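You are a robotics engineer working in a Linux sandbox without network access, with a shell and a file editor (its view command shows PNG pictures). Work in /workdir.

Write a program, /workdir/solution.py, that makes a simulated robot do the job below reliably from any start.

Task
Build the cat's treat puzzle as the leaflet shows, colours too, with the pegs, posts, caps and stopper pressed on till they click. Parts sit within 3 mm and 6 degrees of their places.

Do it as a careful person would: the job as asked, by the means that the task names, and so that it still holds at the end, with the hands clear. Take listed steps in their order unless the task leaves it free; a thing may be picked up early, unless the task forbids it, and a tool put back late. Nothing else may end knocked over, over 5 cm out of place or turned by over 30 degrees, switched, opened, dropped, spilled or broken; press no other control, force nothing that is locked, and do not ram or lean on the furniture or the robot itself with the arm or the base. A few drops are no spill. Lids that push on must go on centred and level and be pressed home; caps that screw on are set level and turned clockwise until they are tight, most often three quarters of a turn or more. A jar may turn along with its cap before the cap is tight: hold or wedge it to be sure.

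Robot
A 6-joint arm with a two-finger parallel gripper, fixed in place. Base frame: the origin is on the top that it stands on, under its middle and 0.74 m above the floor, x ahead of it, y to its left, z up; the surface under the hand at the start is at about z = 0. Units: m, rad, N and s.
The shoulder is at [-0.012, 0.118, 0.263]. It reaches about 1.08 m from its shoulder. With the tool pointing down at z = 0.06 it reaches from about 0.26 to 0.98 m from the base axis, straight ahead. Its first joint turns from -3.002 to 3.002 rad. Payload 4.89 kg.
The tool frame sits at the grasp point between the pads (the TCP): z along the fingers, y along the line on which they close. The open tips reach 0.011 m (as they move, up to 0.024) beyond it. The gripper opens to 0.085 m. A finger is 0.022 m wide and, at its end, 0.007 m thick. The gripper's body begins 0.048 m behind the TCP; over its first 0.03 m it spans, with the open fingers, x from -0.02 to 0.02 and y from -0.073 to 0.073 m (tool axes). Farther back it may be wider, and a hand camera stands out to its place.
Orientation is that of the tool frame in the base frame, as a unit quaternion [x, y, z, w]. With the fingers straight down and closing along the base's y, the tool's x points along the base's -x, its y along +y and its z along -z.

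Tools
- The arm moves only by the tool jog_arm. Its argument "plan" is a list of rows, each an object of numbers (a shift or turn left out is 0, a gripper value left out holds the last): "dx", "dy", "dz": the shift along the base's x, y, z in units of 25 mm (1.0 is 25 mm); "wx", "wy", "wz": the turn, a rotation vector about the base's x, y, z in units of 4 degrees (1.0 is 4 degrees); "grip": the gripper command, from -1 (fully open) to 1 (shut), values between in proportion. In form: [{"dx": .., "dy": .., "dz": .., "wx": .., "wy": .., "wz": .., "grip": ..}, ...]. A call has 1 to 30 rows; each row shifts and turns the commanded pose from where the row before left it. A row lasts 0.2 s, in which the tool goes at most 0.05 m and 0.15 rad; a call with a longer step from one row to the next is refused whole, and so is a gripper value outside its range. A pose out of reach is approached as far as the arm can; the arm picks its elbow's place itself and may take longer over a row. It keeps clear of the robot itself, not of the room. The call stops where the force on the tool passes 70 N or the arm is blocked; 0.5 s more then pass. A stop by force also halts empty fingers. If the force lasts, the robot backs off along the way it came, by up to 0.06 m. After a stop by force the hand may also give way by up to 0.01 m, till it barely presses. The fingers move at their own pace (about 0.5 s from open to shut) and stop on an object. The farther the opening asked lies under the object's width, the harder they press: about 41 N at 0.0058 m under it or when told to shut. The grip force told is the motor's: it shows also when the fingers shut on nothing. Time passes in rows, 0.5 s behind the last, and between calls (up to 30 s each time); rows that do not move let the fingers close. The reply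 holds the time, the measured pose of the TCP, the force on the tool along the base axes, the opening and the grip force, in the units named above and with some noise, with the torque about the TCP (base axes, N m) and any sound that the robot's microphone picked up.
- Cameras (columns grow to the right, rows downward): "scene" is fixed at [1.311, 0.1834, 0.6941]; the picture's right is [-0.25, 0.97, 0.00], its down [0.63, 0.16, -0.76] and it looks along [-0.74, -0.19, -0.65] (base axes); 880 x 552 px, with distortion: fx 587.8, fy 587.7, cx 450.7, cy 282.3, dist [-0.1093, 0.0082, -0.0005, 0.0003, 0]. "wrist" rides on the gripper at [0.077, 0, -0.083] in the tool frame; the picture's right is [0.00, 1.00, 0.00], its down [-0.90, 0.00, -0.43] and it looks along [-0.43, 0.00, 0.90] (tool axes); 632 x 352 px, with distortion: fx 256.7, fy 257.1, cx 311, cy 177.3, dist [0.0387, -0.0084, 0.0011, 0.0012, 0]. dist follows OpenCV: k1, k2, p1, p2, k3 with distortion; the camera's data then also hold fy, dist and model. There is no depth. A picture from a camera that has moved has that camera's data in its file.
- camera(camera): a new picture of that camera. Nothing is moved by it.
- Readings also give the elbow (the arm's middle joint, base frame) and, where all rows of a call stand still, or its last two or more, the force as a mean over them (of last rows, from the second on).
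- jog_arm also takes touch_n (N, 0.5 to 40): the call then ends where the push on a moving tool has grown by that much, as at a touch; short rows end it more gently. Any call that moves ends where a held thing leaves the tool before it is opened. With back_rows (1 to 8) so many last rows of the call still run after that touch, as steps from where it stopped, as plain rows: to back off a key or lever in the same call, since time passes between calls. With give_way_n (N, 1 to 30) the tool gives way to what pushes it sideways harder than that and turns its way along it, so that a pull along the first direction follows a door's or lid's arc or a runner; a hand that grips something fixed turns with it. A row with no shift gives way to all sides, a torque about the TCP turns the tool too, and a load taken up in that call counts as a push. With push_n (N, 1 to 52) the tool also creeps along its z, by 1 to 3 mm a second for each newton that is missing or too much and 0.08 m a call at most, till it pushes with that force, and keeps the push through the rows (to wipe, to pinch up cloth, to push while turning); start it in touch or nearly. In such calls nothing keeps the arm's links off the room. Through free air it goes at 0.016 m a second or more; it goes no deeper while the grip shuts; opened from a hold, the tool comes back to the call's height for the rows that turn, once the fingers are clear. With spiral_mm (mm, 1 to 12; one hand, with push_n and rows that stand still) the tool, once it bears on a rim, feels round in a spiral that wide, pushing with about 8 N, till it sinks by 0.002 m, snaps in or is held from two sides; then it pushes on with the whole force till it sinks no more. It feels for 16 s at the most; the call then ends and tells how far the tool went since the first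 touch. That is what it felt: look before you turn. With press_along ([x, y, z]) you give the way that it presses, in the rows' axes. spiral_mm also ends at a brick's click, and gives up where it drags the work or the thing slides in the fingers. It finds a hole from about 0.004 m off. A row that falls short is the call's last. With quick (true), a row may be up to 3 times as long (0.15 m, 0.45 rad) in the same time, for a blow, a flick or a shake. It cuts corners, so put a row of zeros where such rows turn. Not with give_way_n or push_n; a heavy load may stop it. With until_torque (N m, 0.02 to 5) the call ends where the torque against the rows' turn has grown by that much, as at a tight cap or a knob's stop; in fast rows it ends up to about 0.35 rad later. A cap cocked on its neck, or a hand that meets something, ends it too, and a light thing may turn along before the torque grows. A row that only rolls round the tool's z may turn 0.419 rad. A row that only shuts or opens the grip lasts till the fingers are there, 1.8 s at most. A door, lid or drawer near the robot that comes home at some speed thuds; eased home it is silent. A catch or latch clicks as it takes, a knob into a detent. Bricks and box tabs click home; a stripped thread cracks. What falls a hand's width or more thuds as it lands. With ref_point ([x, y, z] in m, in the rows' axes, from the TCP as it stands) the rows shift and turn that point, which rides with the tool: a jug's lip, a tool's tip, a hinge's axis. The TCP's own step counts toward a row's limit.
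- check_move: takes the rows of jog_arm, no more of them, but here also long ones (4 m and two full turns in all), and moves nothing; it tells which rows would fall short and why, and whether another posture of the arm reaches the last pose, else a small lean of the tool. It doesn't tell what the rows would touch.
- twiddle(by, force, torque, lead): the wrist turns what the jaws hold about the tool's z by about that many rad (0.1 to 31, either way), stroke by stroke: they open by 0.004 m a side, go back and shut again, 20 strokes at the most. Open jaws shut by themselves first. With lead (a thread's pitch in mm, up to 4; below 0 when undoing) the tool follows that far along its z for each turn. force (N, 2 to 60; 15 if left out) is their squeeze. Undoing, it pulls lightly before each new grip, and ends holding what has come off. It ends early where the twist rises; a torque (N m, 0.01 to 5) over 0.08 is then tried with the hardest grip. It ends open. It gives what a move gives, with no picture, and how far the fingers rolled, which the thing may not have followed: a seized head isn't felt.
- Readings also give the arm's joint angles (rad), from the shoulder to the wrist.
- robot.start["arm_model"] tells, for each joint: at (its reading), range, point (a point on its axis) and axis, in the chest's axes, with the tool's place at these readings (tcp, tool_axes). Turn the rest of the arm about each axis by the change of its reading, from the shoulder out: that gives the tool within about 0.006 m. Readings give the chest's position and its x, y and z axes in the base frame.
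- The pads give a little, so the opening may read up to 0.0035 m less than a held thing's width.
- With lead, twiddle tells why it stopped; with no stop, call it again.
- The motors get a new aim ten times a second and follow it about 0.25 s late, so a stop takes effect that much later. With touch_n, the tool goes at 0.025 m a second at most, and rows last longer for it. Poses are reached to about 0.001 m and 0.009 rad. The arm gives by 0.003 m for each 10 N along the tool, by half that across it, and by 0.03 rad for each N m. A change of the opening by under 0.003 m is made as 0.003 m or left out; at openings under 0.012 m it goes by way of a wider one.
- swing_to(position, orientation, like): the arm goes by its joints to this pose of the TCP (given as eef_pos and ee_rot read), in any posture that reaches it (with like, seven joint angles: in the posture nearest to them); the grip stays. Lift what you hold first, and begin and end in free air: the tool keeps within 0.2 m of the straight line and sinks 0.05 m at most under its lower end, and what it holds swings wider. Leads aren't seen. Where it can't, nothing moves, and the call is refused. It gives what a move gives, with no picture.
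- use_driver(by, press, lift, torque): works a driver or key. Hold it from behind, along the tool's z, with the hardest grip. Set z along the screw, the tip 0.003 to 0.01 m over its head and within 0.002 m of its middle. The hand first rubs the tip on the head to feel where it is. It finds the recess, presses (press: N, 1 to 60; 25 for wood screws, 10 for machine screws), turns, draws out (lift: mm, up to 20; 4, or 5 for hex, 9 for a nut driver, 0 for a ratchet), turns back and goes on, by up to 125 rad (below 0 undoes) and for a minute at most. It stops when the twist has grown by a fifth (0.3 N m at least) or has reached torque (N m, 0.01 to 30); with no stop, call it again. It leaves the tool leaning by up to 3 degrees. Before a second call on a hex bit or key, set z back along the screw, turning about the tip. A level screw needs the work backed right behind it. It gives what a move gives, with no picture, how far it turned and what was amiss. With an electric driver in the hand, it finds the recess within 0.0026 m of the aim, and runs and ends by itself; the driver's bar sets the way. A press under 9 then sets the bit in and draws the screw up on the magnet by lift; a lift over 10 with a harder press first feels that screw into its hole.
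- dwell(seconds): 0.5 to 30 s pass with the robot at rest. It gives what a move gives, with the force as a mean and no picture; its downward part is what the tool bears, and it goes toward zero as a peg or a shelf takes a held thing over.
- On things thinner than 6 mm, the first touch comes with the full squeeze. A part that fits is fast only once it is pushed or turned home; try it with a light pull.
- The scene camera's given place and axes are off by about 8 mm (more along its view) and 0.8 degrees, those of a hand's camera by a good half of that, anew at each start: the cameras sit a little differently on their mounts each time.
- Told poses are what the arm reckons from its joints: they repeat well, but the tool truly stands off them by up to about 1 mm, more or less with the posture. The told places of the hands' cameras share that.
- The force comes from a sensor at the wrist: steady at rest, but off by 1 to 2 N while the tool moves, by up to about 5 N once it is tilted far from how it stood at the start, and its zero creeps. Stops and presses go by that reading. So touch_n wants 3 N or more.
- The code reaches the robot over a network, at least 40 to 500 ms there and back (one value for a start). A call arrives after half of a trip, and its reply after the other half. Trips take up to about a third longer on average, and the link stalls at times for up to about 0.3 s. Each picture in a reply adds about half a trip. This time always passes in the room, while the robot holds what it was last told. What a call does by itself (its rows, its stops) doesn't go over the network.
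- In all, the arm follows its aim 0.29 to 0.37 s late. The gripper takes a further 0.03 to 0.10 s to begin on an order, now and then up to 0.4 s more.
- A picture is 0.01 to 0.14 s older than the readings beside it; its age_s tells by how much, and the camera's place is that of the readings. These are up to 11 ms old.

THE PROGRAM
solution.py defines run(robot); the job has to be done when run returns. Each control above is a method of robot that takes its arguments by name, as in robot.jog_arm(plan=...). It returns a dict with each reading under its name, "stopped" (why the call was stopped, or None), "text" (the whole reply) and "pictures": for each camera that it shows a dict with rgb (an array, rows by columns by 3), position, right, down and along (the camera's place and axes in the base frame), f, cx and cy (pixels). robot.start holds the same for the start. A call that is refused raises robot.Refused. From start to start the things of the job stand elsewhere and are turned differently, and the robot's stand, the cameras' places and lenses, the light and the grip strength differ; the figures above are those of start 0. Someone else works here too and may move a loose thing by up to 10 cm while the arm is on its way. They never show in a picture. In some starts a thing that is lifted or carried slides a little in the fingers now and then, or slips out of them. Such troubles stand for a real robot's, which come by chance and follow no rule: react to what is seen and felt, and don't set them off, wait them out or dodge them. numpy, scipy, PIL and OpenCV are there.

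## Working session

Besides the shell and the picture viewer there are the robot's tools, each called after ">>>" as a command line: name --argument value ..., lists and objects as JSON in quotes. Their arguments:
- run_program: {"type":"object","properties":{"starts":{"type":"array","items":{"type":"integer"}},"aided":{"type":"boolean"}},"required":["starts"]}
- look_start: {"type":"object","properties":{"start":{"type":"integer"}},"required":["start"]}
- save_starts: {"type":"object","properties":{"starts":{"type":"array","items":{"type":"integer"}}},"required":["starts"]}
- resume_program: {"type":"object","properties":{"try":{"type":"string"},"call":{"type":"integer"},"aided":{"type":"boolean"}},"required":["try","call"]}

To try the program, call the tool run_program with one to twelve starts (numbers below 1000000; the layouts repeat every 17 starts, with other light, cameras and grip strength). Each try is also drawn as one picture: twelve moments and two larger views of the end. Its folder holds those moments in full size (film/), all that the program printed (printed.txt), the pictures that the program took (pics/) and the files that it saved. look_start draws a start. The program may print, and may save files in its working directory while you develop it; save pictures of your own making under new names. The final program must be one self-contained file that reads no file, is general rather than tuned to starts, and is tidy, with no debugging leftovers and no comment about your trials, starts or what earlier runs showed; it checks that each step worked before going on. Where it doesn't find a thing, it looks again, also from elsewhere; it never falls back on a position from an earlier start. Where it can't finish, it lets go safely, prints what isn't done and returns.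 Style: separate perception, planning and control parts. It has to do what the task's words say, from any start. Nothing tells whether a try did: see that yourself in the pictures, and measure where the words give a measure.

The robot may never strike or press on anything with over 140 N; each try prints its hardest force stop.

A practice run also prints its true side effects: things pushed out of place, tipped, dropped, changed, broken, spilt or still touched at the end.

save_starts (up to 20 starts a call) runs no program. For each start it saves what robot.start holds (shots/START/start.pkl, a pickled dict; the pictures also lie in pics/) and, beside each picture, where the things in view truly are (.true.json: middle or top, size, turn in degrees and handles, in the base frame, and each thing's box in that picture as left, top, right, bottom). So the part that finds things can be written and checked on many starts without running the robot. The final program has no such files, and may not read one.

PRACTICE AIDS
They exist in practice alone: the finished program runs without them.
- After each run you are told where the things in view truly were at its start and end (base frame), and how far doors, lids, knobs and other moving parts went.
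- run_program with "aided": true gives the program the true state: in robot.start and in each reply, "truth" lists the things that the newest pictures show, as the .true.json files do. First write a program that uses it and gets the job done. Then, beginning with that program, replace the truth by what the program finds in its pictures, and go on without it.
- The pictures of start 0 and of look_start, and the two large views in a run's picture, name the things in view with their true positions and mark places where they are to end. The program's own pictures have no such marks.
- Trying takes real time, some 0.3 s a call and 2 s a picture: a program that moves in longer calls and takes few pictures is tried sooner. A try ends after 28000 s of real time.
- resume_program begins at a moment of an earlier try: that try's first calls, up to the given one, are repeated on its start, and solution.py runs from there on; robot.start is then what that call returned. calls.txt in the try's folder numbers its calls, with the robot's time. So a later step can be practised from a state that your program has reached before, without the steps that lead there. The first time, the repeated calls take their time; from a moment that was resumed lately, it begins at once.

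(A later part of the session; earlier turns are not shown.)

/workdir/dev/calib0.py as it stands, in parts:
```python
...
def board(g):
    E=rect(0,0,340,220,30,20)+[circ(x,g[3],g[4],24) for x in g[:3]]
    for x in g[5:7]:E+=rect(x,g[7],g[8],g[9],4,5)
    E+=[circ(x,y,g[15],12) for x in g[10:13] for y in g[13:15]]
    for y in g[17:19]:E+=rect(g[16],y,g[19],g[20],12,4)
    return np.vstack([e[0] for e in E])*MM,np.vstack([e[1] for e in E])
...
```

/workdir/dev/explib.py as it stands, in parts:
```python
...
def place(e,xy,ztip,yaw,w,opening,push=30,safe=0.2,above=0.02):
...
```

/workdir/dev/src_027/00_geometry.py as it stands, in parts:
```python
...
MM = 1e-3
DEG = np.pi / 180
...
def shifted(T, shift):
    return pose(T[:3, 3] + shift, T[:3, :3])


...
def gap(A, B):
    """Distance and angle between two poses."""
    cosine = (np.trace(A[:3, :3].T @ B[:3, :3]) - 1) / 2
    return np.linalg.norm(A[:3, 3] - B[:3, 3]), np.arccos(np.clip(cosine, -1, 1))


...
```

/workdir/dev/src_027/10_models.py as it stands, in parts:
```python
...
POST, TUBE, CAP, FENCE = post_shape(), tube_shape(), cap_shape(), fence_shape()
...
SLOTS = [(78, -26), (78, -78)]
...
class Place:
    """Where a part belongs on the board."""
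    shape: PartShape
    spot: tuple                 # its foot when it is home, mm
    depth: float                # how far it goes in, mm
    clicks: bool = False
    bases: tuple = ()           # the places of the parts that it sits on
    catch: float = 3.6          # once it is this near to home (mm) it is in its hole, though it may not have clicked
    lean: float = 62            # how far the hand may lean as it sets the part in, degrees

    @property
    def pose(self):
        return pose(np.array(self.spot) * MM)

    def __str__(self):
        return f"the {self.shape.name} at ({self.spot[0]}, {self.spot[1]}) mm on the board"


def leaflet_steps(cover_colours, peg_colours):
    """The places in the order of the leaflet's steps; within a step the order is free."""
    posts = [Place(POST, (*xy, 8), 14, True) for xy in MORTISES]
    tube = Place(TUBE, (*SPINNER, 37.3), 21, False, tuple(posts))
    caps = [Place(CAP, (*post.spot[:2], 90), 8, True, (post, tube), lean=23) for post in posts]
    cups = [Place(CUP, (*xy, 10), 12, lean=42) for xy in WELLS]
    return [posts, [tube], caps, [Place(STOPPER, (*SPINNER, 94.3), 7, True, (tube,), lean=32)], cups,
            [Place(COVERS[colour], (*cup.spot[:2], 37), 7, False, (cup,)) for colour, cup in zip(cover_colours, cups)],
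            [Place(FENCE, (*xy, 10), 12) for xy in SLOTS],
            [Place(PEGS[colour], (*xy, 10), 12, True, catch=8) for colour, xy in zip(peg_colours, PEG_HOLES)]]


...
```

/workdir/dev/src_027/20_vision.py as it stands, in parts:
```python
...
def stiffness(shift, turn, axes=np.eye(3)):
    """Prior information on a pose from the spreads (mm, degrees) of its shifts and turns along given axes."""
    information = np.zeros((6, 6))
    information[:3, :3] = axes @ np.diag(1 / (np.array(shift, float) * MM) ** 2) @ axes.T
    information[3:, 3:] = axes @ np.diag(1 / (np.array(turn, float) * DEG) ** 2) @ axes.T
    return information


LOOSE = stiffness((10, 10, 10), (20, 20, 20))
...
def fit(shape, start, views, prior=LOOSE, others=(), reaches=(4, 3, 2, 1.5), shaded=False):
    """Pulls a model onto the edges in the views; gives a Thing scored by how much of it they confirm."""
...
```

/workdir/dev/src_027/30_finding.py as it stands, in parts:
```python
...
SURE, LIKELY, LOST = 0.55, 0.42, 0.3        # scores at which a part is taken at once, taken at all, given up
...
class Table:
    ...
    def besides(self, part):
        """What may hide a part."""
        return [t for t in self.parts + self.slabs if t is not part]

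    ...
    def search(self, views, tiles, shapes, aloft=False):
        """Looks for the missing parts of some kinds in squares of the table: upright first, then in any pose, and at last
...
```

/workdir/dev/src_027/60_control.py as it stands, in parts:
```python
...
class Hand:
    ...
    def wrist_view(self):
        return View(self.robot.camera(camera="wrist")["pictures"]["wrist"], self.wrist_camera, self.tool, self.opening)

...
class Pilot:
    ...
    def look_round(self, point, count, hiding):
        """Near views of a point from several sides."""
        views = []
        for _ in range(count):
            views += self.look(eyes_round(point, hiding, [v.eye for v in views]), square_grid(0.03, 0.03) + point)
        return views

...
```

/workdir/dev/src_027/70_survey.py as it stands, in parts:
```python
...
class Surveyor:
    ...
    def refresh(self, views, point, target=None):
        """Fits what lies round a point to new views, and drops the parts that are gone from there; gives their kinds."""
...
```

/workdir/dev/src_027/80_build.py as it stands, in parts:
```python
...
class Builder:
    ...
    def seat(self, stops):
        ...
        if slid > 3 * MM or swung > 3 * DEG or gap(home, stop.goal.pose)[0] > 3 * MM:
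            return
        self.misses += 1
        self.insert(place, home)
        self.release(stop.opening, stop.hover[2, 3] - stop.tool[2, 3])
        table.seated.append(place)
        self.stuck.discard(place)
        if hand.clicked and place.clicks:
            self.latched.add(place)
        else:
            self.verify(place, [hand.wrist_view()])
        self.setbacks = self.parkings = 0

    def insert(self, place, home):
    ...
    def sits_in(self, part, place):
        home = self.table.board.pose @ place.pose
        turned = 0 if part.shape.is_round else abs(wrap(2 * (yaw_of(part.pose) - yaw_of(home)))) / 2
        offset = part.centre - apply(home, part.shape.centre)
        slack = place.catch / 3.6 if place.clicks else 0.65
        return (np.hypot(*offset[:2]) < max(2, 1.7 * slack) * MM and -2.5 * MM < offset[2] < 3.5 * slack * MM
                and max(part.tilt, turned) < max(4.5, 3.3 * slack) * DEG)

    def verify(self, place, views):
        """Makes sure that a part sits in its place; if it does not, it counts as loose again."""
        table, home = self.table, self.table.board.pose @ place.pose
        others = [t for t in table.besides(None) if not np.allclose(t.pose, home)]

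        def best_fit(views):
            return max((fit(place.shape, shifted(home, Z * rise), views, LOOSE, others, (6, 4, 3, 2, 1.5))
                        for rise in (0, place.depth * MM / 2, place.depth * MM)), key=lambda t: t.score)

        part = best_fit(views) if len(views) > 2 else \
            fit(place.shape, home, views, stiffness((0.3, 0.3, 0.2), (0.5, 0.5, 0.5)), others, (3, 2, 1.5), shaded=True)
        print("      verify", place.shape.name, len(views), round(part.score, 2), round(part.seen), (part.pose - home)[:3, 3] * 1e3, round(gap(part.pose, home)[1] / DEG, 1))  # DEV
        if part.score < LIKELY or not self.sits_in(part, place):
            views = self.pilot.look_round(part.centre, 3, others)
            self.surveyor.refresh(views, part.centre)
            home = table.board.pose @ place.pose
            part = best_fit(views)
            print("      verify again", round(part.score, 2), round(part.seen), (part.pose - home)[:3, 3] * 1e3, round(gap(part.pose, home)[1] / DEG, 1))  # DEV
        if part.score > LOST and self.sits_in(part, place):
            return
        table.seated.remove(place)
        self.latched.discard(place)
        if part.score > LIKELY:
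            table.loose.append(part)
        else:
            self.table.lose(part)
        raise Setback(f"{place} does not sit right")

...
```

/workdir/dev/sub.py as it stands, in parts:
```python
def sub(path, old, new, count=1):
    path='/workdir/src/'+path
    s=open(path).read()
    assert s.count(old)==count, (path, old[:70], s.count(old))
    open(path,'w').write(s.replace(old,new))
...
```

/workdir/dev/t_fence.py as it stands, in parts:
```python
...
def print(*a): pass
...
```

```bash
cd /workdir && cat src/70_survey.py
```

```text
# ======================================================================================
# Control: looking for things, and keeping track of them
# ======================================================================================

HIGH = 0.49                     # a height of the wrist camera at which the hand clears everything on the table


class Surveyor:
    def __init__(self, pilot):
        self.pilot, self.hand, self.table = pilot, pilot.hand, pilot.table
        self.leaflet_in_scene = None
        self.vain_hunts = []                    # the kinds of part that were looked for everywhere, once for each time

    def survey(self):
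        """Finds all things; gives the leaflet's steps."""
        hand = self.hand
        hand.follow([glide(hand.tool, shifted(hand.tool, Z * max(HIGH - 0.09 - hand.tool[2, 3], 0.01)))])
        high, near = self.retried(self.calibrate)
        steps = leaflet_steps(*self.read_leaflet())
        self.map_parts(high, near)
        return steps

    @staticmethod
    def retried(action, times=4):
        for _ in range(times - 1):
            try:
                return action()
            except Setback as setback:
                print(f"{setback}; looking again")
        return action()

    def look_down(self, point, yaws=None):
        return self.pilot.look(eyes_near(np.r_[point[:2], HIGH]), square_grid(0.15, 0.15) + point * (1, 1, 0), yaws)

    def ring_views(self):
        spots = apply(self.table.board.pose, [(-0.3, -0.1, 0), (-0.3, 0.25, 0), (0.3, 0.25, 0), (0.3, -0.1, 0)])
        return [view for spot in spots for view in self.look_down(spot)]

    def board_guesses(self):
        if self.table.board:
            yield self.table.board.centre
        for guess in find_slab(BOARD, [self.hand.scene_view()], np.array([0.35, 0]), 0.8, count=12)[:3]:
            yield guess.centre
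        for bearing in np.array([0, -40, 40, -80, 80, -110, 110]) * DEG:
            yield 0.6 * np.array([np.cos(bearing), np.sin(bearing), 0])

    def spot_board(self):
        """Finds the board from high above; gives that view."""
        for guess in self.board_guesses():
            for view in self.look_down(guess):
                best = find_slab(BOARD, [view], guess, 0.3)[0]
                print("   board", round(best.score, 2), best.pose[:3, 3] * 1e3, yaw_of(best.pose) / DEG)  # DEV
                if best.score > (0.35 if self.table.seated else 0.45):
                    self.table.board = Thing(BOARD, levelled(best.pose))
                    return view
        raise Setback("the board was not found")

    def calibrate_on(self, views):
        board = calibrate(self.hand.wrist_camera, views, levelled(self.table.board.pose))
        self.table.board = board
        checks = [judged(BOARD, board.pose, [view], self.table.besides(board)) for view in views]
        print("   calibrated", round(board.score, 2), board.pose[:3, 3] * 1e3, self.hand.wrist_camera.mount[:3, 3] / MM, np.array([c.score for c in checks]))  # DEV
        if len(views) < 3 or any(check.score < 0.4 and check.seen > 150 for check in checks):
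            raise Setback("the views of the board disagree")

    def calibrate(self):
        """Finds the board, the leaflet and how the wrist camera sits; gives the high and the near views."""
        hand, table = self.hand, self.table
        hand.wrist_camera = Camera()
        high = [self.spot_board()]
        yaw, way = lean_and_yaw(hand.tool[:3, :3])[1], np.sign(hand.arm.solve([hand.tool])[1][0, 5])
        turns = yaw + way * np.array([75, 150, 225]) * DEG
        for turn in turns:
            high += self.look_down(table.board.centre + rot(Z * turn) @ (-0.08, 0, 0), turn + np.array([0, -0.4, 0.4]))
        self.calibrate_on(high)
        if not table.leaflet:
            self.find_leaflet(high)
        near = []
        for (x, y, z), turn in zip(((-0.12, -0.03, 0.215), (0, -0.07, 0.24), (0.12, -0.03, 0.215)), turns[::-1] - 0.5 * way):
            points = apply(table.board.pose, square_grid(0.06, 0.06) + (x * 0.6, 0, 0.02))
            near += self.pilot.look(eyes_near(apply(table.board.pose, (x, y, z))), points, turn + np.array([0, -0.4, 0.4]))
        self.calibrate_on(high + near)
        return high, near

    def leaflet_guesses(self, views):
        board = self.table.board
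        guesses = find_slab(LEAFLET, [self.hand.scene_view()], board.centre, 0.45, others=[board])[:2]
        guesses += find_slab(LEAFLET, views, board.centre, 0.45, others=[board])[:2] if views else []
        yield from sorted(guesses, key=lambda guess: -guess.score)
        yield from find_slab(LEAFLET, views + self.ring_views(), board.centre, 0.55, others=[board])[:4]

    def face_leaflet(self, guess):
        """Fits the leaflet to a view of its face; gives that view, or None if it does not show the leaflet."""
        for view in self.pilot.look(eyes_near(apply(guess, (0, -0.2, HIGH))), apply(guess, LEAFLET.surface[::260])):
            best = self.leaflet_near(guess, view, 0.09, 12)
            print("   leaflet", 0, round(best.score, 2), best.pose[:3, 3] * 1e3, yaw_of(best.pose) / DEG)  # DEV
            if best.score > 0.45:
                self.table.leaflet = best
                return view
        return None

    def find_leaflet(self, views):
        for guess in self.leaflet_guesses(views):
            view = self.face_leaflet(guess.pose)
            if view:
                self.leaflet_in_scene = self.leaflet_near(self.table.leaflet.pose, self.hand.scene_view(), 0.06, 28)
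                balance_white(view.camera, [view], self.table.leaflet)
                return
        raise Setback("the leaflet was not found")

    @staticmethod
    def leaflet_near(guess, view, reach, degrees):
        yaws = yaw_of(guess) + np.arange(-degrees, degrees + 1, 4) * DEG
        return find_slab(LEAFLET, [view], guess[:3, 3], reach, yaws, count=4)[0]

    def watch_leaflet(self):
        """Finds the leaflet anew if the fixed camera shows that it has moved."""
        scene, before = self.hand.scene_view(), self.leaflet_in_scene
        here = fit(LEAFLET, before.pose, [scene], stiffness((3, 3, 1), (0.2, 0.2, 1)))
        if here.score < 0.45:
            now = self.leaflet_near(before.pose, scene, 0.13, 28)
            if now.score > max(here.score + 0.15, 0.45) and gap(now.pose, before.pose)[0] > 0.012:
                print("   leaflet moved", round(here.score, 2), round(now.score, 2), (now.pose - before.pose)[:3, 3] * 1e3)  # DEV
                self.table.leaflet.pose = levelled(now.pose @ inverse(before.pose) @ self.table.leaflet.pose)
                self.leaflet_in_scene = now
                self.face_leaflet(self.table.leaflet.pose)

    def read_leaflet(self):
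        for distance, aside, lift in ((0.17, 0, 0.7), (0.2, -0.4, 1.2), (0.2, 0.4, 1.2), (0.26, 0, 0.4), (0.15, 0, 1.5)):
            plan = plan_pose(self.table.leaflet)
            eye = plan[:3, 3] + distance * unit(plan[:3, 2] + aside * plan[:3, 0] + lift * Z)
            for view in self.pilot.look(eyes_near(eye), apply(plan, square_grid(0.05, 0.05))):
                colours = read_plan(view, self.table.leaflet)
                print("   plan", colours)  # DEV
                if colours:
                    return colours
            self.find_leaflet([])
        raise Setback("the leaflet could not be read")

    def tray_guesses(self, views):
        yaws = np.arange(0, 180, 4) * DEG
        for extra in (lambda: [], self.ring_views):
            views = views + extra()
            for first, last in ((0, 1), (0, 1), (1, 3)):
                yield from find_slab(TRAY, views, self.table.board.centre, 0.5, yaws, self.table.slabs)[first:last]

    def map_parts(self, high, near):
        """Finds the trays, and the loose parts on and beside them."""
        table, views = self.table, list(near)
        table.trays, table.loose = [], []
        for guess in self.tray_guesses(high):
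            if any(np.linalg.norm(guess.centre - tray.centre) < 0.15 for tray in table.trays):
                continue
            over = self.pilot.look_over(guess.pose)
            if over:
                tray = find_slab(TRAY, over, guess.centre, 0.06, yaw_of(guess.pose) + np.arange(-8, 9, 4) * DEG, count=4)[0]
                print("   tray", round(guess.score, 2), round(tray.score, 2), to_local(table.board.pose, tray.pose[:3, 3]) * 1e3, len(over))  # DEV
                views += over
                table.trays += [tray] * (tray.score > 0.4)
            if len(table.trays) == 2:
                break
        high.clear()
        centres = [apply(slab.pose, (x, y, 0))
                   for slab in (table.board, *table.trays) for x in (-0.07, 0.07) for y in (-0.08, 0.08)]
        table.search(views, tiles_near(centres, 0.15), list(KIT))
        print("   parts", [(t.shape.name, round(t.score, 2), round(t.tilt / DEG)) for t in table.loose if t.score < 0.6 or t.tilt > 0.1], "missing", [s.name for s in KIT if table.missing(s)])  # DEV

    def resurvey(self):
        """Finds the board, the trays and the loose parts anew."""
        high = [self.spot_board()]
        for side in (-0.15, 0.15):
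            high += self.look_down(apply(self.table.board.pose, (side, 0, 0)))
        self.track(self.table.board, high)
        self.map_parts(high, [])

    def track(self, slab, views, others=()):
        """Fits the board or a tray to new views; tells whether it is still about where it was."""
        others, before = self.table.besides(slab) + list(others), levelled(slab.pose)
        prior = stiffness((1.5, 1.5, 0.15), (0.03, 0.03, 0.6))
        now = fit(slab.shape, before, views, prior, others, (7, 5, 3, 2, 1.5))
        print("      track", slab.shape.name, round(now.score, 2), round(now.seen), (now.pose - slab.pose)[:3, 3] * 1e3, round(wrap(yaw_of(now.pose) - yaw_of(slab.pose)) / DEG, 2))  # DEV
        if now.score < 0.5 and now.seen > 30:
            for view in views:
                view.disregard([], [])
            turned, shifts = [before @ flat_pose(0, 0, 0, turn * DEG) for turn in range(-8, 9)], square_grid(0.03, 0.002)
            guesses = peaks(sweep(slab.shape, turned, shifts, views, 2.5), turned, shifts, 4, 0.004)
            far = max((fit(slab.shape, T, views, prior, others) for _, T in guesses), key=lambda t: t.evidence)
            print("      wide track", round(far.score, 2), round(far.seen), (far.pose - slab.pose)[:3, 3] * 1e3, round(wrap(yaw_of(far.pose) - yaw_of(slab.pose)) / DEG, 2))  # DEV
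            if far.score > max(now.score + 0.15, 0.5):
                for part in [t for t in self.table.loose if slab.bears(t)]:
                    part.pose = far.pose @ inverse(before) @ part.pose
                now = far
        if now.score > 0.4:
            slab.pose = now.pose
        return now.score > 0.35 or now.seen < 60

    def refresh(self, views, point, target=None):
        """Fits what lies round a point to new views, and drops the parts that are gone from there; gives their kinds."""
        table, gone = self.table, []
        for slab in (table.board, *table.trays):
            if slab.distance(point[None])[0] < 0.06 and not self.track(slab, views):
                print(f"the {slab.shape.name} has moved")
                self.resurvey()
                raise Setback("things have been moved")
        for part in [t for t in table.loose if np.linalg.norm(t.centre - point) < 0.1]:
            showing = views_of(part.centre, views)
            if len(showing) < 2 and part is not target:
                continue
            now = table.refined(part.shape, part.pose, showing, table.besides(part))
            if part is target or now.score < 0.5: print("      refit", part.shape.name, round(now.score, 2), round(now.seen), (now.centre - part.centre) * 1e3, "tilt", round(now.tilt / DEG, 1))  # DEV
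            if now.score > (LIKELY if part is target else SURE):
                part.pose, part.score = now.pose, now.score
            elif part is target or now.score < LOST and now.seen > 80:
                table.lose(part)
                gone.append(part.shape)
        return gone

    def examine(self, part):
        """Looks closely at a part and round it; gives the views, or None if it is not there."""
        table = self.table
        views = self.pilot.look_round(part.centre, 2 if part.tilt < 5 * DEG else 3, table.besides(part))
        gone = self.refresh(views, part.centre, part)
        known = list(table.loose)
        if gone:
            table.search(views, tiles_near([part.centre], 0.1), gone)
        for found in [t for t in table.loose if t not in known and t.shape is part.shape]:
            if part not in table.loose and found.score > SURE and np.linalg.norm(found.centre - part.centre) < 0.03:
                part.pose, part.score = found.pose, found.score
                table.loose[table.loose.index(found)] = part
        return views if part in table.loose else None

    def hunt(self, shape):
        """Looks for a missing part: first where one was lost and round the trays, then farther and farther away."""
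        table = self.table
        if self.vain_hunts.count(shape) > 1:
            return False
        origin = table.last_seen.get(shape, table.board.centre) * (1, 1, 0)
        around = [spot for spot in apply(levelled(table.board.pose), lattice((-0.55, -0.3, 0), (0.55, 0.3, 0), 0.26))
                  if 0.2 < np.linalg.norm(spot[:2] - self.hand.arm.shoulder[:2]) < 1.0
                  and table.leaflet.distance(spot[None])[0] > 0.03 and np.linalg.norm(spot - origin) > 0.03]
        likely = np.array([origin] + [tray.centre for tray in table.trays])
        around.sort(key=lambda spot: np.linalg.norm(likely - spot, axis=1).min() + 0.3 * np.linalg.norm(spot - origin))
        for spot in [origin] + around:
            known = list(table.loose)
            views = self.pilot.look_over(flat_pose(*spot, yaw_of(table.board.pose) + len(self.vain_hunts) * np.pi / 4))
            self.refresh(views, spot)
            table.search(views, tiles_near([spot], 0.15), [shape], aloft=True)
            print("   hunt", shape.name, spot, [(round(t.score, 2), t.centre * 1e3, round(t.tilt / DEG)) for t in table.loose if t not in known])  # DEV
            for attempt in range(4):
                found = [t for t in table.loose if t.shape is shape and t not in known]
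                if found and (attempt == 3 or self.examine(found[0])):
                    return True
        self.vain_hunts.append(shape)
        return False

    def find_spots(self, point):
        """Free spots on the trays, those on the nearer tray first."""
        spots = []
        for tray in sorted(self.table.trays, key=lambda tray: np.linalg.norm(tray.centre - point)):
            views = self.pilot.look_over(tray.pose, ((0, -1), (0, 1))) if len(spots) < 2 else []
            spots += free_spots(self.table, tray, views) if views else []
        return spots
```

```bash
cd /workdir && ls runs | sed 's/_start.*//' | uniq -c | tr '\n' ' '; echo; grep -h -B1 "verify again" runs/02[0-6]_*/printed.txt | grep -v '^--' | paste - - | awk '{$1=$1};1' | cut -c1-190 | sort -k2,2 | head -70; echo; grep -c SPIRAL runs/02[236]_*/printed.txt | tr '\n' ' '
```

```text
      1 002       1 004       1 005       1 006       1 007       1 008       2 009       1 010       1 011      12 012       1 013       2 014      12 015       8 016       9 017       1 018       6 019       9 020       9 021       8 022       9 023      10 024      10 025       3 026      10 027 

runs/022_start19/printed.txt:0 runs/022_start204/printed.txt:0 runs/022_start205/printed.txt:0 runs/022_start209/printed.txt:0 runs/022_start211/printed.txt:0 runs/022_start214/printed.txt:0 runs/022_start217/printed.txt:0 runs/022_start26/printed.txt:0 runs/023_start208/printed.txt:0 runs/023_start210/printed.txt:0 runs/023_start212/printed.txt:0 runs/023_start215/printed.txt:0 runs/023_start216/printed.txt:0 runs/023_start218/printed.txt:0 runs/023_start219/printed.txt:0 runs/023_start221/printed.txt:0 runs/023_start237/printed.txt:0 runs/026_start301/printed.txt:0 runs/026_start302/printed.txt:0 runs/026_start303/printed.txt:0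 
```

```bash
cd /workdir && grep -h "verify [a-z ]* [34] " runs/02[0-6]_*/printed.txt | awk '{$1=$1};1' | tr -d '[]' | awk '{n=NF; k=$2; if($3=="cover")k="cover"; s=$(n-5); c[k]++; if(!(k in mn)||s<mn[k])mn[k]=s; if($n>mx[k])mx[k]=$n} END{for(k in c)print k,c[k],"min score",mn[k],"max turn",mx[k]}'; grep -h -B3 -A3 SPIRAL runs/02[236]_*/printed.txt | grep -A3 SPIRAL | grep -E "SPIRAL|verify" | cut -c1-150 | head -50; grep -n "LIKELY\s*=\|LOST\s*=\|SURE\s*=\|SURE,\|LOOSE =" src/*.py; grep -n -A22 "^def eyes_round" src/*.py; grep -n -A8 "^def views_of" src/*.py
```

```text
src/20_vision.py:318:LOOSE = stiffness((10, 10, 10), (20, 20, 20))
src/30_finding.py:44:SURE, LIKELY, LOST = 0.55, 0.42, 0.3        # scores at which a part is taken at once, taken at all, given up
src/30_finding.py:214:        for stage, least in enumerate((SURE,) * (2 + aloft) + (LIKELY,)):
src/40_motion.py:237:def eyes_round(point, things, earlier):
src/40_motion.py-238-    """Places for the wrist camera round a point, with costs that favour a near, free sight unlike some earlier ones."""
src/40_motion.py-239-    eyes = []
src/40_motion.py-240-    for (out, up), turn in itertools.product(((0.11, 0.215), (0.06, 0.23), (0.18, 0.22), (0.13, 0.3)), range(0, 360, 30)):
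src/40_motion.py-241-        eye = np.r_[point[:2], up] + rot(Z * turn * DEG) @ X * out
src/40_motion.py-242-        apart = min([angle_between(eye - point, e - point) for e in earlier] + [np.pi])
src/40_motion.py-243-        hidden = any(t.hides(point[None], eye)[0] for t in things)
src/40_motion.py-244-        eyes.append((eye, 12 * np.linalg.norm(eye - point) + 5 * ramp(apart, 45 * DEG, 0) + 3 * hidden))
src/40_motion.py-245-    return eyes
src/40_motion.py-246-
src/40_motion.py-247-
src/40_motion.py-248-def view_poses(room, start, eyes, points, yaws=None):
src/40_motion.py-249-    """Tool poses that put the wrist camera at one of some places and show the points beside the fingers, best first."""
src/40_motion.py-250-    if yaws is None:
src/40_motion.py-251-        yaws = lean_and_yaw(start[:3, :3])[1] + np.arange(12) * 30 * DEG
src/40_motion.py-252-    options = list(itertools.product(eyes, [tool_rotation(yaw) for yaw in yaws], (0.0, 0.2, 0.55)))
src/40_motion.py-253-    places, cost = np.array([eye[0] for eye, _, _ in options]), np.array([eye[1] for eye, _, _ in options])
src/40_motion.py-254-    R, slack = np.array([option[1] for option in options]), np.array([option[2] for option in options])
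src/40_motion.py-255-    aim, sight = R @ CAMERA_AXES @ unit((0, -0.17, 1)), unit(points.mean(axis=0) - places)
src/40_motion.py-256-    turn = np.maximum(np.arccos(np.clip((aim * sight).sum(axis=1), -1, 1)) - slack, 0)
src/40_motion.py-257-    R = Rotation.from_rotvec(unit(np.cross(aim, sight)) * turn[:, None]).as_matrix() @ R
src/40_motion.py-258-    seen = (points - places[:, None]) @ R @ CAMERA_AXES
src/40_motion.py-259-    u, v = (seen[..., k] / np.maximum(seen[..., 2], 1e-3) for k in (0, 1))
src/30_finding.py:75:def views_of(point, views, count=5):
src/30_finding.py-76-    """The nearest views that show a point."""
src/30_finding.py-77-    showing = [v for v in views if v.shows(point[None])[0]]
src/30_finding.py-78-    return sorted(showing, key=lambda v: np.linalg.norm(v.eye - point))[:count]
src/30_finding.py-79-
src/30_finding.py-80-
src/30_finding.py-81-class Table:
src/30_finding.py-82-    """What is known to be on the table."""
src/30_finding.py-83-
```

```bash
cd /workdir && cat dev/pr.sh; cat dev/build.sh; cat dev/hook.py; ls runs/023_start208 | head; wc -l runs/023_start208/printed.txt
```

```text
sed -E "s/\{'stopped': \"stopped in row ([0-9]+): the force on the tool changed.*/STOP \1/; s/'mean force': //" $1/printed.txt
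cd /workdir
if [ $# -eq 0 ]; then cat src/*.py | grep -v '# DEV$' > solution.py; else cat src/*.py > solution.py; fi
for h in "$@"; do cat dev/$h.py >> solution.py; done
python -c "import ast;ast.parse(open('/workdir/solution.py').read())" && wc -l solution.py


import pickle, time, traceback
class Recorder:
    def __init__(self, robot):
        self.robot, self.Refused, self.start = robot, robot.Refused, robot.start
        self.file, self.count, self.waited, self.t0 = open("log00.pkl", "wb"), 0, 0.0, time.time()
        self.save("start", {}, robot.start)
    def save(self, name, args, reply):
        if isinstance(reply, dict):
            reply = dict(reply)
            reply["pictures"] = {c: {**p, "rgb": cv2.imencode(".png", p["rgb"], [cv2.IMWRITE_PNG_COMPRESSION, 1])[1]} for c, p in (reply.get("pictures") or {}).items()}
        pickle.dump((name, args, reply), self.file); self.file.flush()
        if self.file.tell() > 30e6:
            self.file = open("log%02d.pkl" % (int(self.file.name[3:5]) + 1), "wb")
    def __getattr__(self, name):
        def call(**args):
            t = time.time(); self.count += 1
            try:
                reply = getattr(self.robot, name)(**args)
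            except self.robot.Refused as e:
                self.save(name, args, "refused " + str(e)); print("REFUSED", name, e); raise
            self.waited += time.time() - t
            self.save(name, args, reply)
            return reply
        return call
_run, _print = run, print
def run(robot):
    global print
    rec = Recorder(robot)
    trace = open("trace.txt", "w")
    def print(*a):
        _print(f"[{rec.count}]", *a, flush=True, file=trace)
        if str(a[0]).startswith(("not done", "the puzzle", "giving")): _print(str(a[0])[:60])
    np.set_printoptions(suppress=True, linewidth=160, precision=2)
    try:
        _run(rec)
    except Exception:
        _print(traceback.format_exc()[-500:]); _print(traceback.format_exc(), file=trace, flush=True)
    _print(f"calls {rec.count} real {time.time()-rec.t0:.0f}s waited {rec.waited:.0f}s began {time.strftime('%H:%M:%S', time.gmtime(rec.t0))}")

_fin, _sur = Builder.finish, Surveyor.map_parts
def map_parts(self, *a):
    if not hasattr(self, "first"): self.first = Thing(LEAFLET, self.table.leaflet.pose.copy())
    return _sur(self, *a)
def finish(self):
    _fin(self)
    s = self.surveyor
    if s.face_leaflet(self.table.leaflet.pose): _print("leaflet %.0f mm %.0f deg" % (np.linalg.norm(self.table.leaflet.centre - s.first.centre) * 1e3, gap(self.table.leaflet.pose, s.first.pose)[1] / DEG))
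Builder.finish, Surveyor.map_parts = finish, map_parts
calls.txt
film
film.png
log00.pkl
log01.pkl
log02.pkl
pics
printed.txt
solution.py
trace.txt
3 runs/023_start208/printed.txt
```

```bash
cd /workdir && cat > dev/t_ver.py <<'EOF'
import re,glob,collections
st=collections.defaultdict(list);again=[];sp=collections.Counter();ins=collections.Counter()
for f in sorted(glob.glob('runs/02[0-6]_*/trace.txt')):
    L=open(f).read().split('\n');last=None
    for i,l in enumerate(L):
        m=re.search(r'take (.*) tilt',l)
        if m: last=m[1].split()[-1]
        if 'aim error' in l: ins[last]+=1
        if 'SPIRAL' in l: sp[last]+=1
        m=re.search(r'verify ([a-z ]+) (\d) ([\d.-]+) (\d+) \[(.*)\] ([\d.]+)',l)
        if m: st[(m[1].split()[-1],int(m[2])>2)].append((float(m[3]),float(m[6])))
        if 'verify again' in l:
            prev=[x for x in L[max(0,i-12):i] if 'verify ' in x][-1]
            again.append((f.split('/')[1],' '.join(prev.split()[1:]),' '.join(l.split()[3:]), 'BAD' if 'does not sit' in L[i+1] else ''))
for k,v in sorted(st.items()): print(k,len(v),'min score %.2f'%min(s for s,_ in v),'median %.2f'%sorted(s for s,_ in v)[len(v)//2],'max turn',max(t for _,t in v))
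print('insertions',dict(ins));print('spirals',dict(sp))
for a in again: print(*a,sep=' | ')
EOF
python dev/t_ver.py
```

```text
('cap', False) 3 min score 0.12 median 0.20 max turn 0.1
('cover', False) 145 min score 0.58 median 0.72 max turn 0.3
('cover', True) 179 min score 0.69 median 0.78 max turn 15.6
('cup', False) 145 min score 0.51 median 0.77 max turn 0.7
('cup', True) 5 min score 0.33 median 0.56 max turn 25.2
('fence', False) 98 min score 0.16 median 0.85 max turn 0.8
('fence', True) 122 min score 0.69 median 0.89 max turn 2.2
('peg', False) 7 min score 0.33 median 0.52 max turn 0.2
('tube', False) 47 min score 0.49 median 0.62 max turn 0.7
insertions {'post': 95, 'tube': 47, 'cap': 95, 'stopper': 47, 'cup': 145, 'cover': 159, 'fence': 97, 'peg': 288}
spirals {'cup': 28, 'fence': 20, 'cap': 40, 'tube': 7, 'cover': 16, 'post': 8}
020_start3 | verify yellow cover 4 0.74 355 [0.11 0.75 0.21] 4.9 | 0.71 274 [ 0.51 0.9 -0.29] 2.9 | 
020_start3 | verify yellow cover 4 0.73 357 [0.25 0.76 0.37] 4.8 | 0.68 272 [0.38 0.87 0.07] 3.3 | 
020_start3 | verify yellow cover 4 0.73 356 [0.13 0.86 0.14] 4.7 | 0.71 270 [ 0.58 0.92 -0.42] 1.2 | 
020_start32 | verify cap 1 0.2 70 [ 0.02 -0.02 0. ] 0.0 | 0.2 199 [ 1.05 -2.45 6.38] 4.5 | BAD
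020_start37 | verify yellow cover 4 0.74 346 [ 0.05 -0.69 1.13] 7.6 | 0.64 272 [-0.04 -0.47 0.76] 2.8 | 
020_start37 | verify yellow cover 4 0.76 344 [-0.02 -0.88 1.4 ] 11.6 | 0.69 272 [ 0.07 -0.37 0.39] 4.3 | 
020_start9 | verify cap 1 0.12 72 [-0.02 0.03 -0.04] 0.0 | 0.17 196 [-1.23 2.87 1.18] 8.7 | BAD
020_start9 | verify yellow cover 4 0.73 362 [-0.47 0.9 0.47] 9.2 | 0.75 272 [-0.5 0.98 -0.95] 4.0 | 
021_start19 | verify cup 4 0.33 482 [-5.99 -1.55 7.66] 25.2 | 0.23 462 [-0.07 0.67 11.5 ] 8.7 | BAD
021_start19 | verify cup 4 0.52 420 [-3.82 0.05 -2.47] 9.3 | 0.46 334 [ 0.02 0.13 -0.93] 4.3 | 
021_start19 | verify cup 4 0.56 421 [-2.64 0.53 -2.13] 7.5 | 0.48 333 [ 1.2 0.46 -2.53] 4.3 | BAD
021_start26 | verify cap 1 0.36 72 [ 0.18 0.23 -0.09] 0.1 | 0.41 197 [ 1.59 -0.3 0.27] 7.5 | BAD
021_start26 | verify yellow cover 4 0.74 344 [ 0.18 -0.51 0.65] 9.0 | 0.63 270 [ 0.52 -0.28 0.2 ] 4.4 | 
021_start3 | verify yellow cover 4 0.73 346 [ 0.31 -0.34 0.58] 10.5 | 0.69 273 [ 0.52 0.06 -0.69] 1.8 | 
022_start209 | verify yellow cover 4 0.73 357 [ 0.5 -0.51 1.46] 12.1 | 0.8 272 [ 0.24 -0.49 0.12] 0.4 | 
022_start211 | verify short peg 1 0.33 56 [-0.1 -0.11 0.01] 0.1 | 0.67 119 [-0.3 1.15 6.88] 9.1 | 
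022_start211 | verify short peg 1 0.34 55 [ 0.06 -0.29 0.02] 0.0 | 0.68 140 [-0.28 0.52 4.59] 4.6 | 
023_start218 | verify fence 1 0.16 132 [-0.03 0.04 -0.02] 0.1 | 0.79 328 [ 0.3 0.22 -0.32] 0.6 | 
023_start221 | verify yellow cover 4 0.73 352 [1.03 0.29 1.11] 9.7 | 0.72 271 [ 1.03 0.33 -0.18] 0.9 | 
023_start237 | verify yellow cover 4 0.7 329 [ 0.61 -0.01 1.23] 5.3 | 0.68 271 [0.66 0.01 0.73] 1.0 | 
024_start226 | verify yellow cover 4 0.7 355 [0.04 0.67 0.98] 11.6 | 0.65 273 [-0.25 0.26 -0.18] 0.7 | 
024_start241 | verify blue cover 4 0.74 366 [-0.84 -0.26 0.92] 8.4 | 0.7 270 [-0.71 0.01 -0.4 ] 3.5 | 
```

```bash
cd /workdir && export OMP_NUM_THREADS=1 && cat > /tmp/e10.py <<'EOF'
exec(open('/workdir/dev/sub.py').read())
f='src/80_build.py'
sub(f,'''            self.latched.add(place)
        else:
            self.verify(place, [hand.wrist_view()])
        self.setbacks = self.parkings = 0
''','''            self.latched.add(place)
        else:
            self.verify(place, self.look_at(place) if place.may_cock else [hand.wrist_view()])
        self.setbacks = self.parkings = 0
''')
sub(f,'''    def verify(self, place, views):
        """Makes sure that a part sits in its place; if it does not, it counts as loose again."""
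        table, home = self.table, self.table.board.pose @ place.pose
        others = [t for t in table.besides(None) if not np.allclose(t.pose, home)]

        def best_fit(views):
            return max((fit(place.shape, shifted(home, Z * rise), views, LOOSE, others, (6, 4, 3, 2, 1.5))
                        for rise in (0, place.depth * MM / 2, place.depth * MM)), key=lambda t: t.score)

        part = best_fit(views) if len(views) > 2 else \\
            fit(place.shape, home, views, stiffness((0.3, 0.3, 0.2), (0.5, 0.5, 0.5)), others, (3, 2, 1.5), shaded=True)
        print("      verify", place.shape.name, len(views), round(part.score, 2), round(part.seen), (part.pose - home)[:3, 3] * 1e3, round(gap(part.pose, home)[1] / DEG, 1))  # DEV
        if part.score < LIKELY or not self.sits_in(part, place):
            views = self.pilot.look_round(part.centre, 3, others)
            self.surveyor.refresh(views, part.centre)
            home = table.board.pose @ place.pose
            part = best_fit(views)
            print("      verify again", round(part.score, 2), round(part.seen), (part.pose - home)[:3, 3] * 1e3, round(gap(part.pose, home)[1] / DEG, 1))  # DEV
''','''    def round_about(self, place):
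        """All things but the part in a place."""
        home = self.table.home(place).pose
        return [t for t in self.table.besides(None) if not np.allclose(t.pose, home)]

    def look_at(self, place):
        """Near views of a place from three sides."""
        point = self.table.home(place).centre
        views = self.pilot.look_round(point, 3, self.round_about(place))
        self.surveyor.refresh(views, point)
        return views

    def fit_at(self, place, views):
        """The part in a place, at whatever height and tilt some views show it."""
        home, others = self.table.home(place).pose, self.round_about(place)
        return max((fit(place.shape, shifted(home, Z * rise), views, LOOSE, others, (6, 4, 3, 2, 1.5))
                    for rise in (0, place.depth * MM / 2, place.depth * MM)), key=lambda t: t.score)

    def verify(self, place, views):
        """Makes sure that a part sits in its place; if it does not, it counts as loose again."""
        table, firm = self.table, stiffness((0.3, 0.3, 0.2), (0.5, 0.5, 0.5))
        part = self.fit_at(place, views) if len(views) > 2 else \\
            fit(place.shape, table.home(place).pose, views, firm, self.round_about(place), (3, 2, 1.5), shaded=True)
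        print("      verify", place.shape.name, len(views), round(part.score, 2), round(part.seen), (part.pose - table.home(place).pose)[:3, 3] * 1e3, round(gap(part.pose, table.home(place).pose)[1] / DEG, 1))  # DEV
        if part.score < LIKELY or not self.sits_in(part, place):
            part = self.fit_at(place, self.look_at(place))
            print("      verify again", round(part.score, 2), round(part.seen), (part.pose - table.home(place).pose)[:3, 3] * 1e3, round(gap(part.pose, table.home(place).pose)[1] / DEG, 1))  # DEV
''')
sub(f,"and max(part.tilt, turned) < max(4.5, 3.3 * slack) * DEG)","and max(part.tilt, turned) < max(5.5, 3.3 * slack) * DEG)")
f='src/10_models.py'
sub(f,'''    lean: float = 62            # how far the hand may lean as it sets the part in, degrees
''','''    lean: float = 62            # how far the hand may lean as it sets the part in, degrees
    may_cock: bool = False      # whether the part can stand with one end on the rim, which does not show from above
''')
sub(f,"[Place(FENCE, (*xy, 10), 12) for xy in SLOTS]","[Place(FENCE, (*xy, 10), 12, may_cock=True) for xy in SLOTS]")
EOF
cat dev/sub.py; sed -n 81,135p src/30_finding.py; grep -n -A42 "^def fit(" src/20_vision.py
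```

```text
def sub(path, old, new, count=1):
    path='/workdir/src/'+path
    s=open(path).read()
    assert s.count(old)==count, (path, old[:70], s.count(old))
    open(path,'w').write(s.replace(old,new))
def between(path, start, end, new):
    path='/workdir/src/'+path
    s=open(path).read()
    assert s.count(start)==1, (path, start, s.count(start))
    i=s.index(start); j=s.index(end,i+len(start)) if end else len(s)
    open(path,'w').write(s[:i]+new+s[j:])
class Table:
    """What is known to be on the table."""

    def __init__(self):
        self.board = self.leaflet = None
        self.trays, self.loose = [], []
        self.seated = []                    # the places that are filled
        self.last_seen = {}                 # kind of part -> where one was lost
        self.laid = []                      # the poses in which parts were put down with their way up known

    @property
    def slabs(self):
        return [t for t in (self.board, self.leaflet, *self.trays) if t]

    @property
    def parts(self):
        return self.loose + [self.home(place) for place in self.seated]

    def besides(self, part):
        """What may hide a part."""
        return [t for t in self.parts + self.slabs if t is not part]

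    def missing(self, shape):
        return KIT[shape] - sum(t.shape is shape for t in self.parts)

    def lose(self, part):
        if part in self.loose:
            self.loose.remove(part)
        self.last_seen[part.shape] = part.centre

    def home(self, place):
        return Thing(place.shape, self.board.pose @ place.pose)

    def knows_attitude(self, part):
        """That of a cap is sure only if it lies flat, or as it was put down."""
        return part.shape is not CAP or abs(part.pose[2, 2]) > 0.998 \
            or any(np.less(gap(part.pose, T), (0.015, 12 * DEG)).all() for T in self.laid)

    def in_the_way(self, place):
        """The loose parts that would hinder a part's being lowered into a place."""
        way = np.concatenate([apply(self.home(place).pose, place.shape.skin) + Z * rise for rise in (0.008, 0.02, 0.035)])
        return [t for t in self.loose if t.distance(way).min() < 1.5 * MM]

    def ground(self, points):
        """Height of the table, tray or board under each point."""
        height = np.zeros(len(points))
        for slab in (self.board, *self.trays):
            inside = (np.abs(to_local(slab.pose, points)[:, :2]) < slab.shape.high[:2]).all(axis=1)
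            height[inside] = slab.pose[2, 3] + slab.shape.high[2]
        return height

    def settled(self, shape, T, views, others, reaches=(6, 4, 3, 2, 1.5)):
        """A part fitted to the views; if they allow that it rests on the ground or stands in a hole, it is set exactly so."""
        part = fit(shape, T, views, LOOSE, others, reaches)
        up = part.pose[2, :3]
322:def fit(shape, start, views, prior=LOOSE, others=(), reaches=(4, 3, 2, 1.5), shaded=False):
323-    """Pulls a model onto the edges in the views; gives a Thing scored by how much of it they confirm."""
324-    T = start
325-    for reach in reaches:
326-        found = [m for m in (match_edges(view, shape, T, reach, others) for view in views) if m]
327-        for _ in range(3):
328-            offset = np.r_[apply(T, shape.centre) - apply(start, shape.centre), rotvec(T[:3, :3] @ start[:3, :3].T)]
329-            normal_matrix, pull = prior.copy(), prior @ offset
330-            for m in found:
331-                residual, gradient, world = m.residuals(T)
332-                J = np.c_[gradient, np.cross(world - apply(T, shape.centre), gradient)]
333-                weight = m.weight * m.strength / (1 + (residual / (0.3 * reach)) ** 2)
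334-                normal_matrix += J.T @ (J * weight[:, None])
335-                pull += J.T @ (weight * residual)
336-            T = nudged(T, -np.linalg.solve(normal_matrix, pull), shape.centre)
337-    return judged(shape, T, views, others, shaded)
338-
339-
340-def judged(shape, T, views, others=(), shaded=False):
341-    """A Thing scored by the share of its edges, and unless the hand shades it of its colour, that the views bear out."""
342-    edge_sum, edge_weight, tints, colour = 0.0, 12.0, [], None if shaded else shape.colour
343-    for view in views:
344-        m = match_edges(view, shape, T, 2, others)
345-        if m:
346-            edge_sum += m.weight @ m.agreement(T)
347-            edge_weight += m.weight.sum()
348-        if m and colour:
349-            core = apply(T, shape.core)
350-            seen = view.unhidden(core, [o for o in others if isinstance(o.shape, PartShape)]) & view.shows(core)
351-            tints += list(sample(view.colour(colour), view.project(core)[None])[0][seen])
352-    tint = ramp(np.sum(tints) / (len(tints) + 2), 0, 0.6) if colour else 1.0
353-    score = edge_sum / edge_weight * (0.3 + 0.7 * tint) / shape.clarity
354-    return Thing(shape, T, float(score), float((score - 0.3) * edge_weight), float(edge_weight))
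355-
356-
357-def outline_share(thing, view, others):
358-    """The share of a thing's outline that a view bears out, with edges that fall on each other counted only once."""
359-    m = match_edges(view, thing.shape, thing.pose, 2, others)
360-    if not m:
361-        return 0.0
362-    pixels = view.project(apply(thing.pose, m.points))
363-    weight = m.weight / (np.linalg.norm(pixels[:, None] - pixels, axis=2) < 2).sum(axis=1)
364-    return weight @ m.agreement(thing.pose) / (weight.sum() + 4)
```

```bash
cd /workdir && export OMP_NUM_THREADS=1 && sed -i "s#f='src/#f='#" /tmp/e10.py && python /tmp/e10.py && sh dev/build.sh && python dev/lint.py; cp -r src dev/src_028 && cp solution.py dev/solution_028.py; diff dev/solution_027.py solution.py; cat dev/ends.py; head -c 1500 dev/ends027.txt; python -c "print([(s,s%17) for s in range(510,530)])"
```

```text
2857 solution.py
undefined []
attrs []
unused ['run']
long []
501a502
>     may_cock: bool = False      # whether the part can stand with one end on the rim, which does not show from above
519c520
<             [Place(FENCE, (*xy, 10), 12) for xy in SLOTS],
---
>             [Place(FENCE, (*xy, 10), 12, may_cock=True) for xy in SLOTS],
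2648c2649
<             self.verify(place, [hand.wrist_view()])
---
>             self.verify(place, self.look_at(place) if place.may_cock else [hand.wrist_view()])
2709c2710
<                 and max(part.tilt, turned) < max(4.5, 3.3 * slack) * DEG)
---
>                 and max(part.tilt, turned) < max(5.5, 3.3 * slack) * DEG)
2711,2714c2712,2722
<     def verify(self, place, views):
<         """Makes sure that a part sits in its place; if it does not, it counts as loose again."""
<         table, home = self.table, self.table.board.pose @ place.pose
<         others = [t for t in table.besides(None) if not np.allclose(t.pose, home)]
---
>     def round_about(self, place):
>         """All things but the part in a place."""
>         home = self.table.home(place).pose
>         return [t for t in self.table.besides(None) if not np.allclose(t.pose, home)]
> 
>     def look_at(self, place):
>         """Near views of a place from three sides."""
>         point = self.table.home(place).centre
>         views = self.pilot.look_round(point, 3, self.round_about(place))
>         self.surveyor.refresh(views, point)
>         return views
2716,2718c2724,2728
<         def best_fit(views):
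<             return max((fit(place.shape, shifted(home, Z * rise), views, LOOSE, others, (6, 4, 3, 2, 1.5))
<                         for rise in (0, place.depth * MM / 2, place.depth * MM)), key=lambda t: t.score)
---
>     def fit_at(self, place, views):
>         """The part in a place, at whatever height and tilt some views show it."""
>         home, others = self.table.home(place).pose, self.round_about(place)
>         return max((fit(place.shape, shifted(home, Z * rise), views, LOOSE, others, (6, 4, 3, 2, 1.5))
>                     for rise in (0, place.depth * MM / 2, place.depth * MM)), key=lambda t: t.score)
2720,2721c2730,2734
<         part = best_fit(views) if len(views) > 2 else \
<             fit(place.shape, home, views, stiffness((0.3, 0.3, 0.2), (0.5, 0.5, 0.5)), others, (3, 2, 1.5), shaded=True)
---
>     def verify(self, place, views):
>         """Makes sure that a part sits in its place; if it does not, it counts as loose again."""
>         table, firm = self.table, stiffness((0.3, 0.3, 0.2), (0.5, 0.5, 0.5))
>         part = self.fit_at(place, views) if len(views) > 2 else \
>             fit(place.shape, table.home(place).pose, views, firm, self.round_about(place), (3, 2, 1.5), shaded=True)
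2723,2726c2736
<             views = self.pilot.look_round(part.centre, 3, others)
<             self.surveyor.refresh(views, part.centre)
<             home = table.board.pose @ place.pose
<             part = best_fit(views)
---
>             part = self.fit_at(place, self.look_at(place))
import sys,numpy as np
W=[(-128,62),(-62,62),(4,62)]
H={'cup':[(*w,27) for w in W],'red':[(*W[0],50)],'yellow':[(*W[1],50)],'blue':[(*W[2],50)],'fence':[(78,-26,30),(78,-78,30)],'tube':[(105,56,69.3)],
   'tall':[(-138,-22,40),(-46,-22,40),(-92,-76,40)],'short':[(-92,-22,30),(-138,-76,30),(-46,-76,30)]}
for line in open(sys.argv[1]):
    items=[i.split() for i in line.strip().split('|')];s,_,bx,by,ba=items[0];b=np.array([float(bx),float(by)])*1e3
    best=None
    for a in np.radians(float(ba)+np.linspace(-.5,.5,11)):   # the told turn is rounded to a degree
        R=np.array([[np.cos(a),np.sin(a)],[-np.sin(a),np.cos(a)]]);errs=[];turns=[]
        for it in items[1:]:
            p=np.array(list(map(float,it[1:4])))*1e3;q=np.r_[R@(p[:2]-b),p[2]]
            errs.append((np.linalg.norm(np.array(H[it[0]])-q,axis=1).min(),it[0]))
            if len(it)>4: turns.append(abs((float(it[4])-float(ba)+90)%180-90))
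        c=sum(e[0]**2 for e in errs)
        if best is None or c<best[0]: best=(c,max(errs),max(turns),len(errs))
    print(s,'worst %.1f mm (%s)'%best[1],'worst turn',best[2],'parts',best[3])
401 board 0.672 -0.013 44|cup 0.632 0.034 .027|red 0.536 -0.057 .05|cup 0.584 -0.012 .027|yellow 0.584 -0.012 .05|cup 0.536 -0.058 .027|blue 0.632 0.034 .05|fence 0.746 0.022 .03 44|fence 0.781 -0.015 .03 44|tube 0.707 0.1 .069 44|tall 0.659 -0.132 .04|short 0.691 -0.1 .03|tall 0.654 -0.061 .04|short 0.625 -0.164 .03|tall 0.588 -0.125 .04|short 0.621 -0.093 .03
402 board 0.481 -0.487 0|cup 0.486 -0.426 .027|red 0.353 -0.426 .05|cup 0.42 -0.426 .027|yellow 0.419 -0.425 .05|cup 0.354 -0.425 .027|blue 0.486 -0.426 .05|fence 0.559 -0.513 .03 0|fence 0.559 -0.565 .03 -1|tube 0.587 -0.432 .069 0|tall 0.435 -0.509 .04|short 0.389 -0.509 .03|tall 0.39 -0.564 .04|short 0.343 -0.563 .03|tall 0.343 -0.509 .04|short 0.436 -0.563 .03
403 board 0.456 -0.424 87|cup 0.391 -0.483 .027|red 0.388 -0.549 .05|cup 0.394 -0.417 .027|yellow 0.392 -0.482 .05|cup 0.387 -0.548 .027|blue 0.395 -0.417 .05|fence 0.486 -0.348 .03 87|fence 0.538 -0.351 .03 87|tube 0.406 -0.316 .069 87|tall 0.475 -0.471 .04|short 0.473 -0.517 .03|tall 0.47 -0.563 .04|short 0.529 -0.474 .031|tall 0.526 -0.52 .04|short 0.524 -0.566 .03
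404 board 0.477 -0.496 -1|cup 0.351 -0.432 .027|red 0.35 -0.433 .05|cup 0.482 -0.434 .027|yellow 0.417 -0.434 .05|cup 0.416 -0.433 .027|blue 0.482 -0.435 .05|fence 0.555 -0.523 .03 0|fence 0.554 -0.575 .03 -1|tube 0.583 -0.442 .069 -1|tall 0.431 -0.517 .04|short 0.338 -0.57 .031|tall 0.384 -0.57 .04|short 0.43 -0.571 .03|tall 0.339 -0.516 .04|short 0.385 -0.516 .03
405 board 0.604 -0.069 47|cup [(510, 0), (511, 1), (512, 2), (513, 3), (514, 4), (515, 5), (516, 6), (517, 7), (518, 8), (519, 9), (520, 10), (521, 11), (522, 12), (523, 13), (524, 14), (525, 15), (526, 16), (527, 0), (528, 1), (529, 2)]
```

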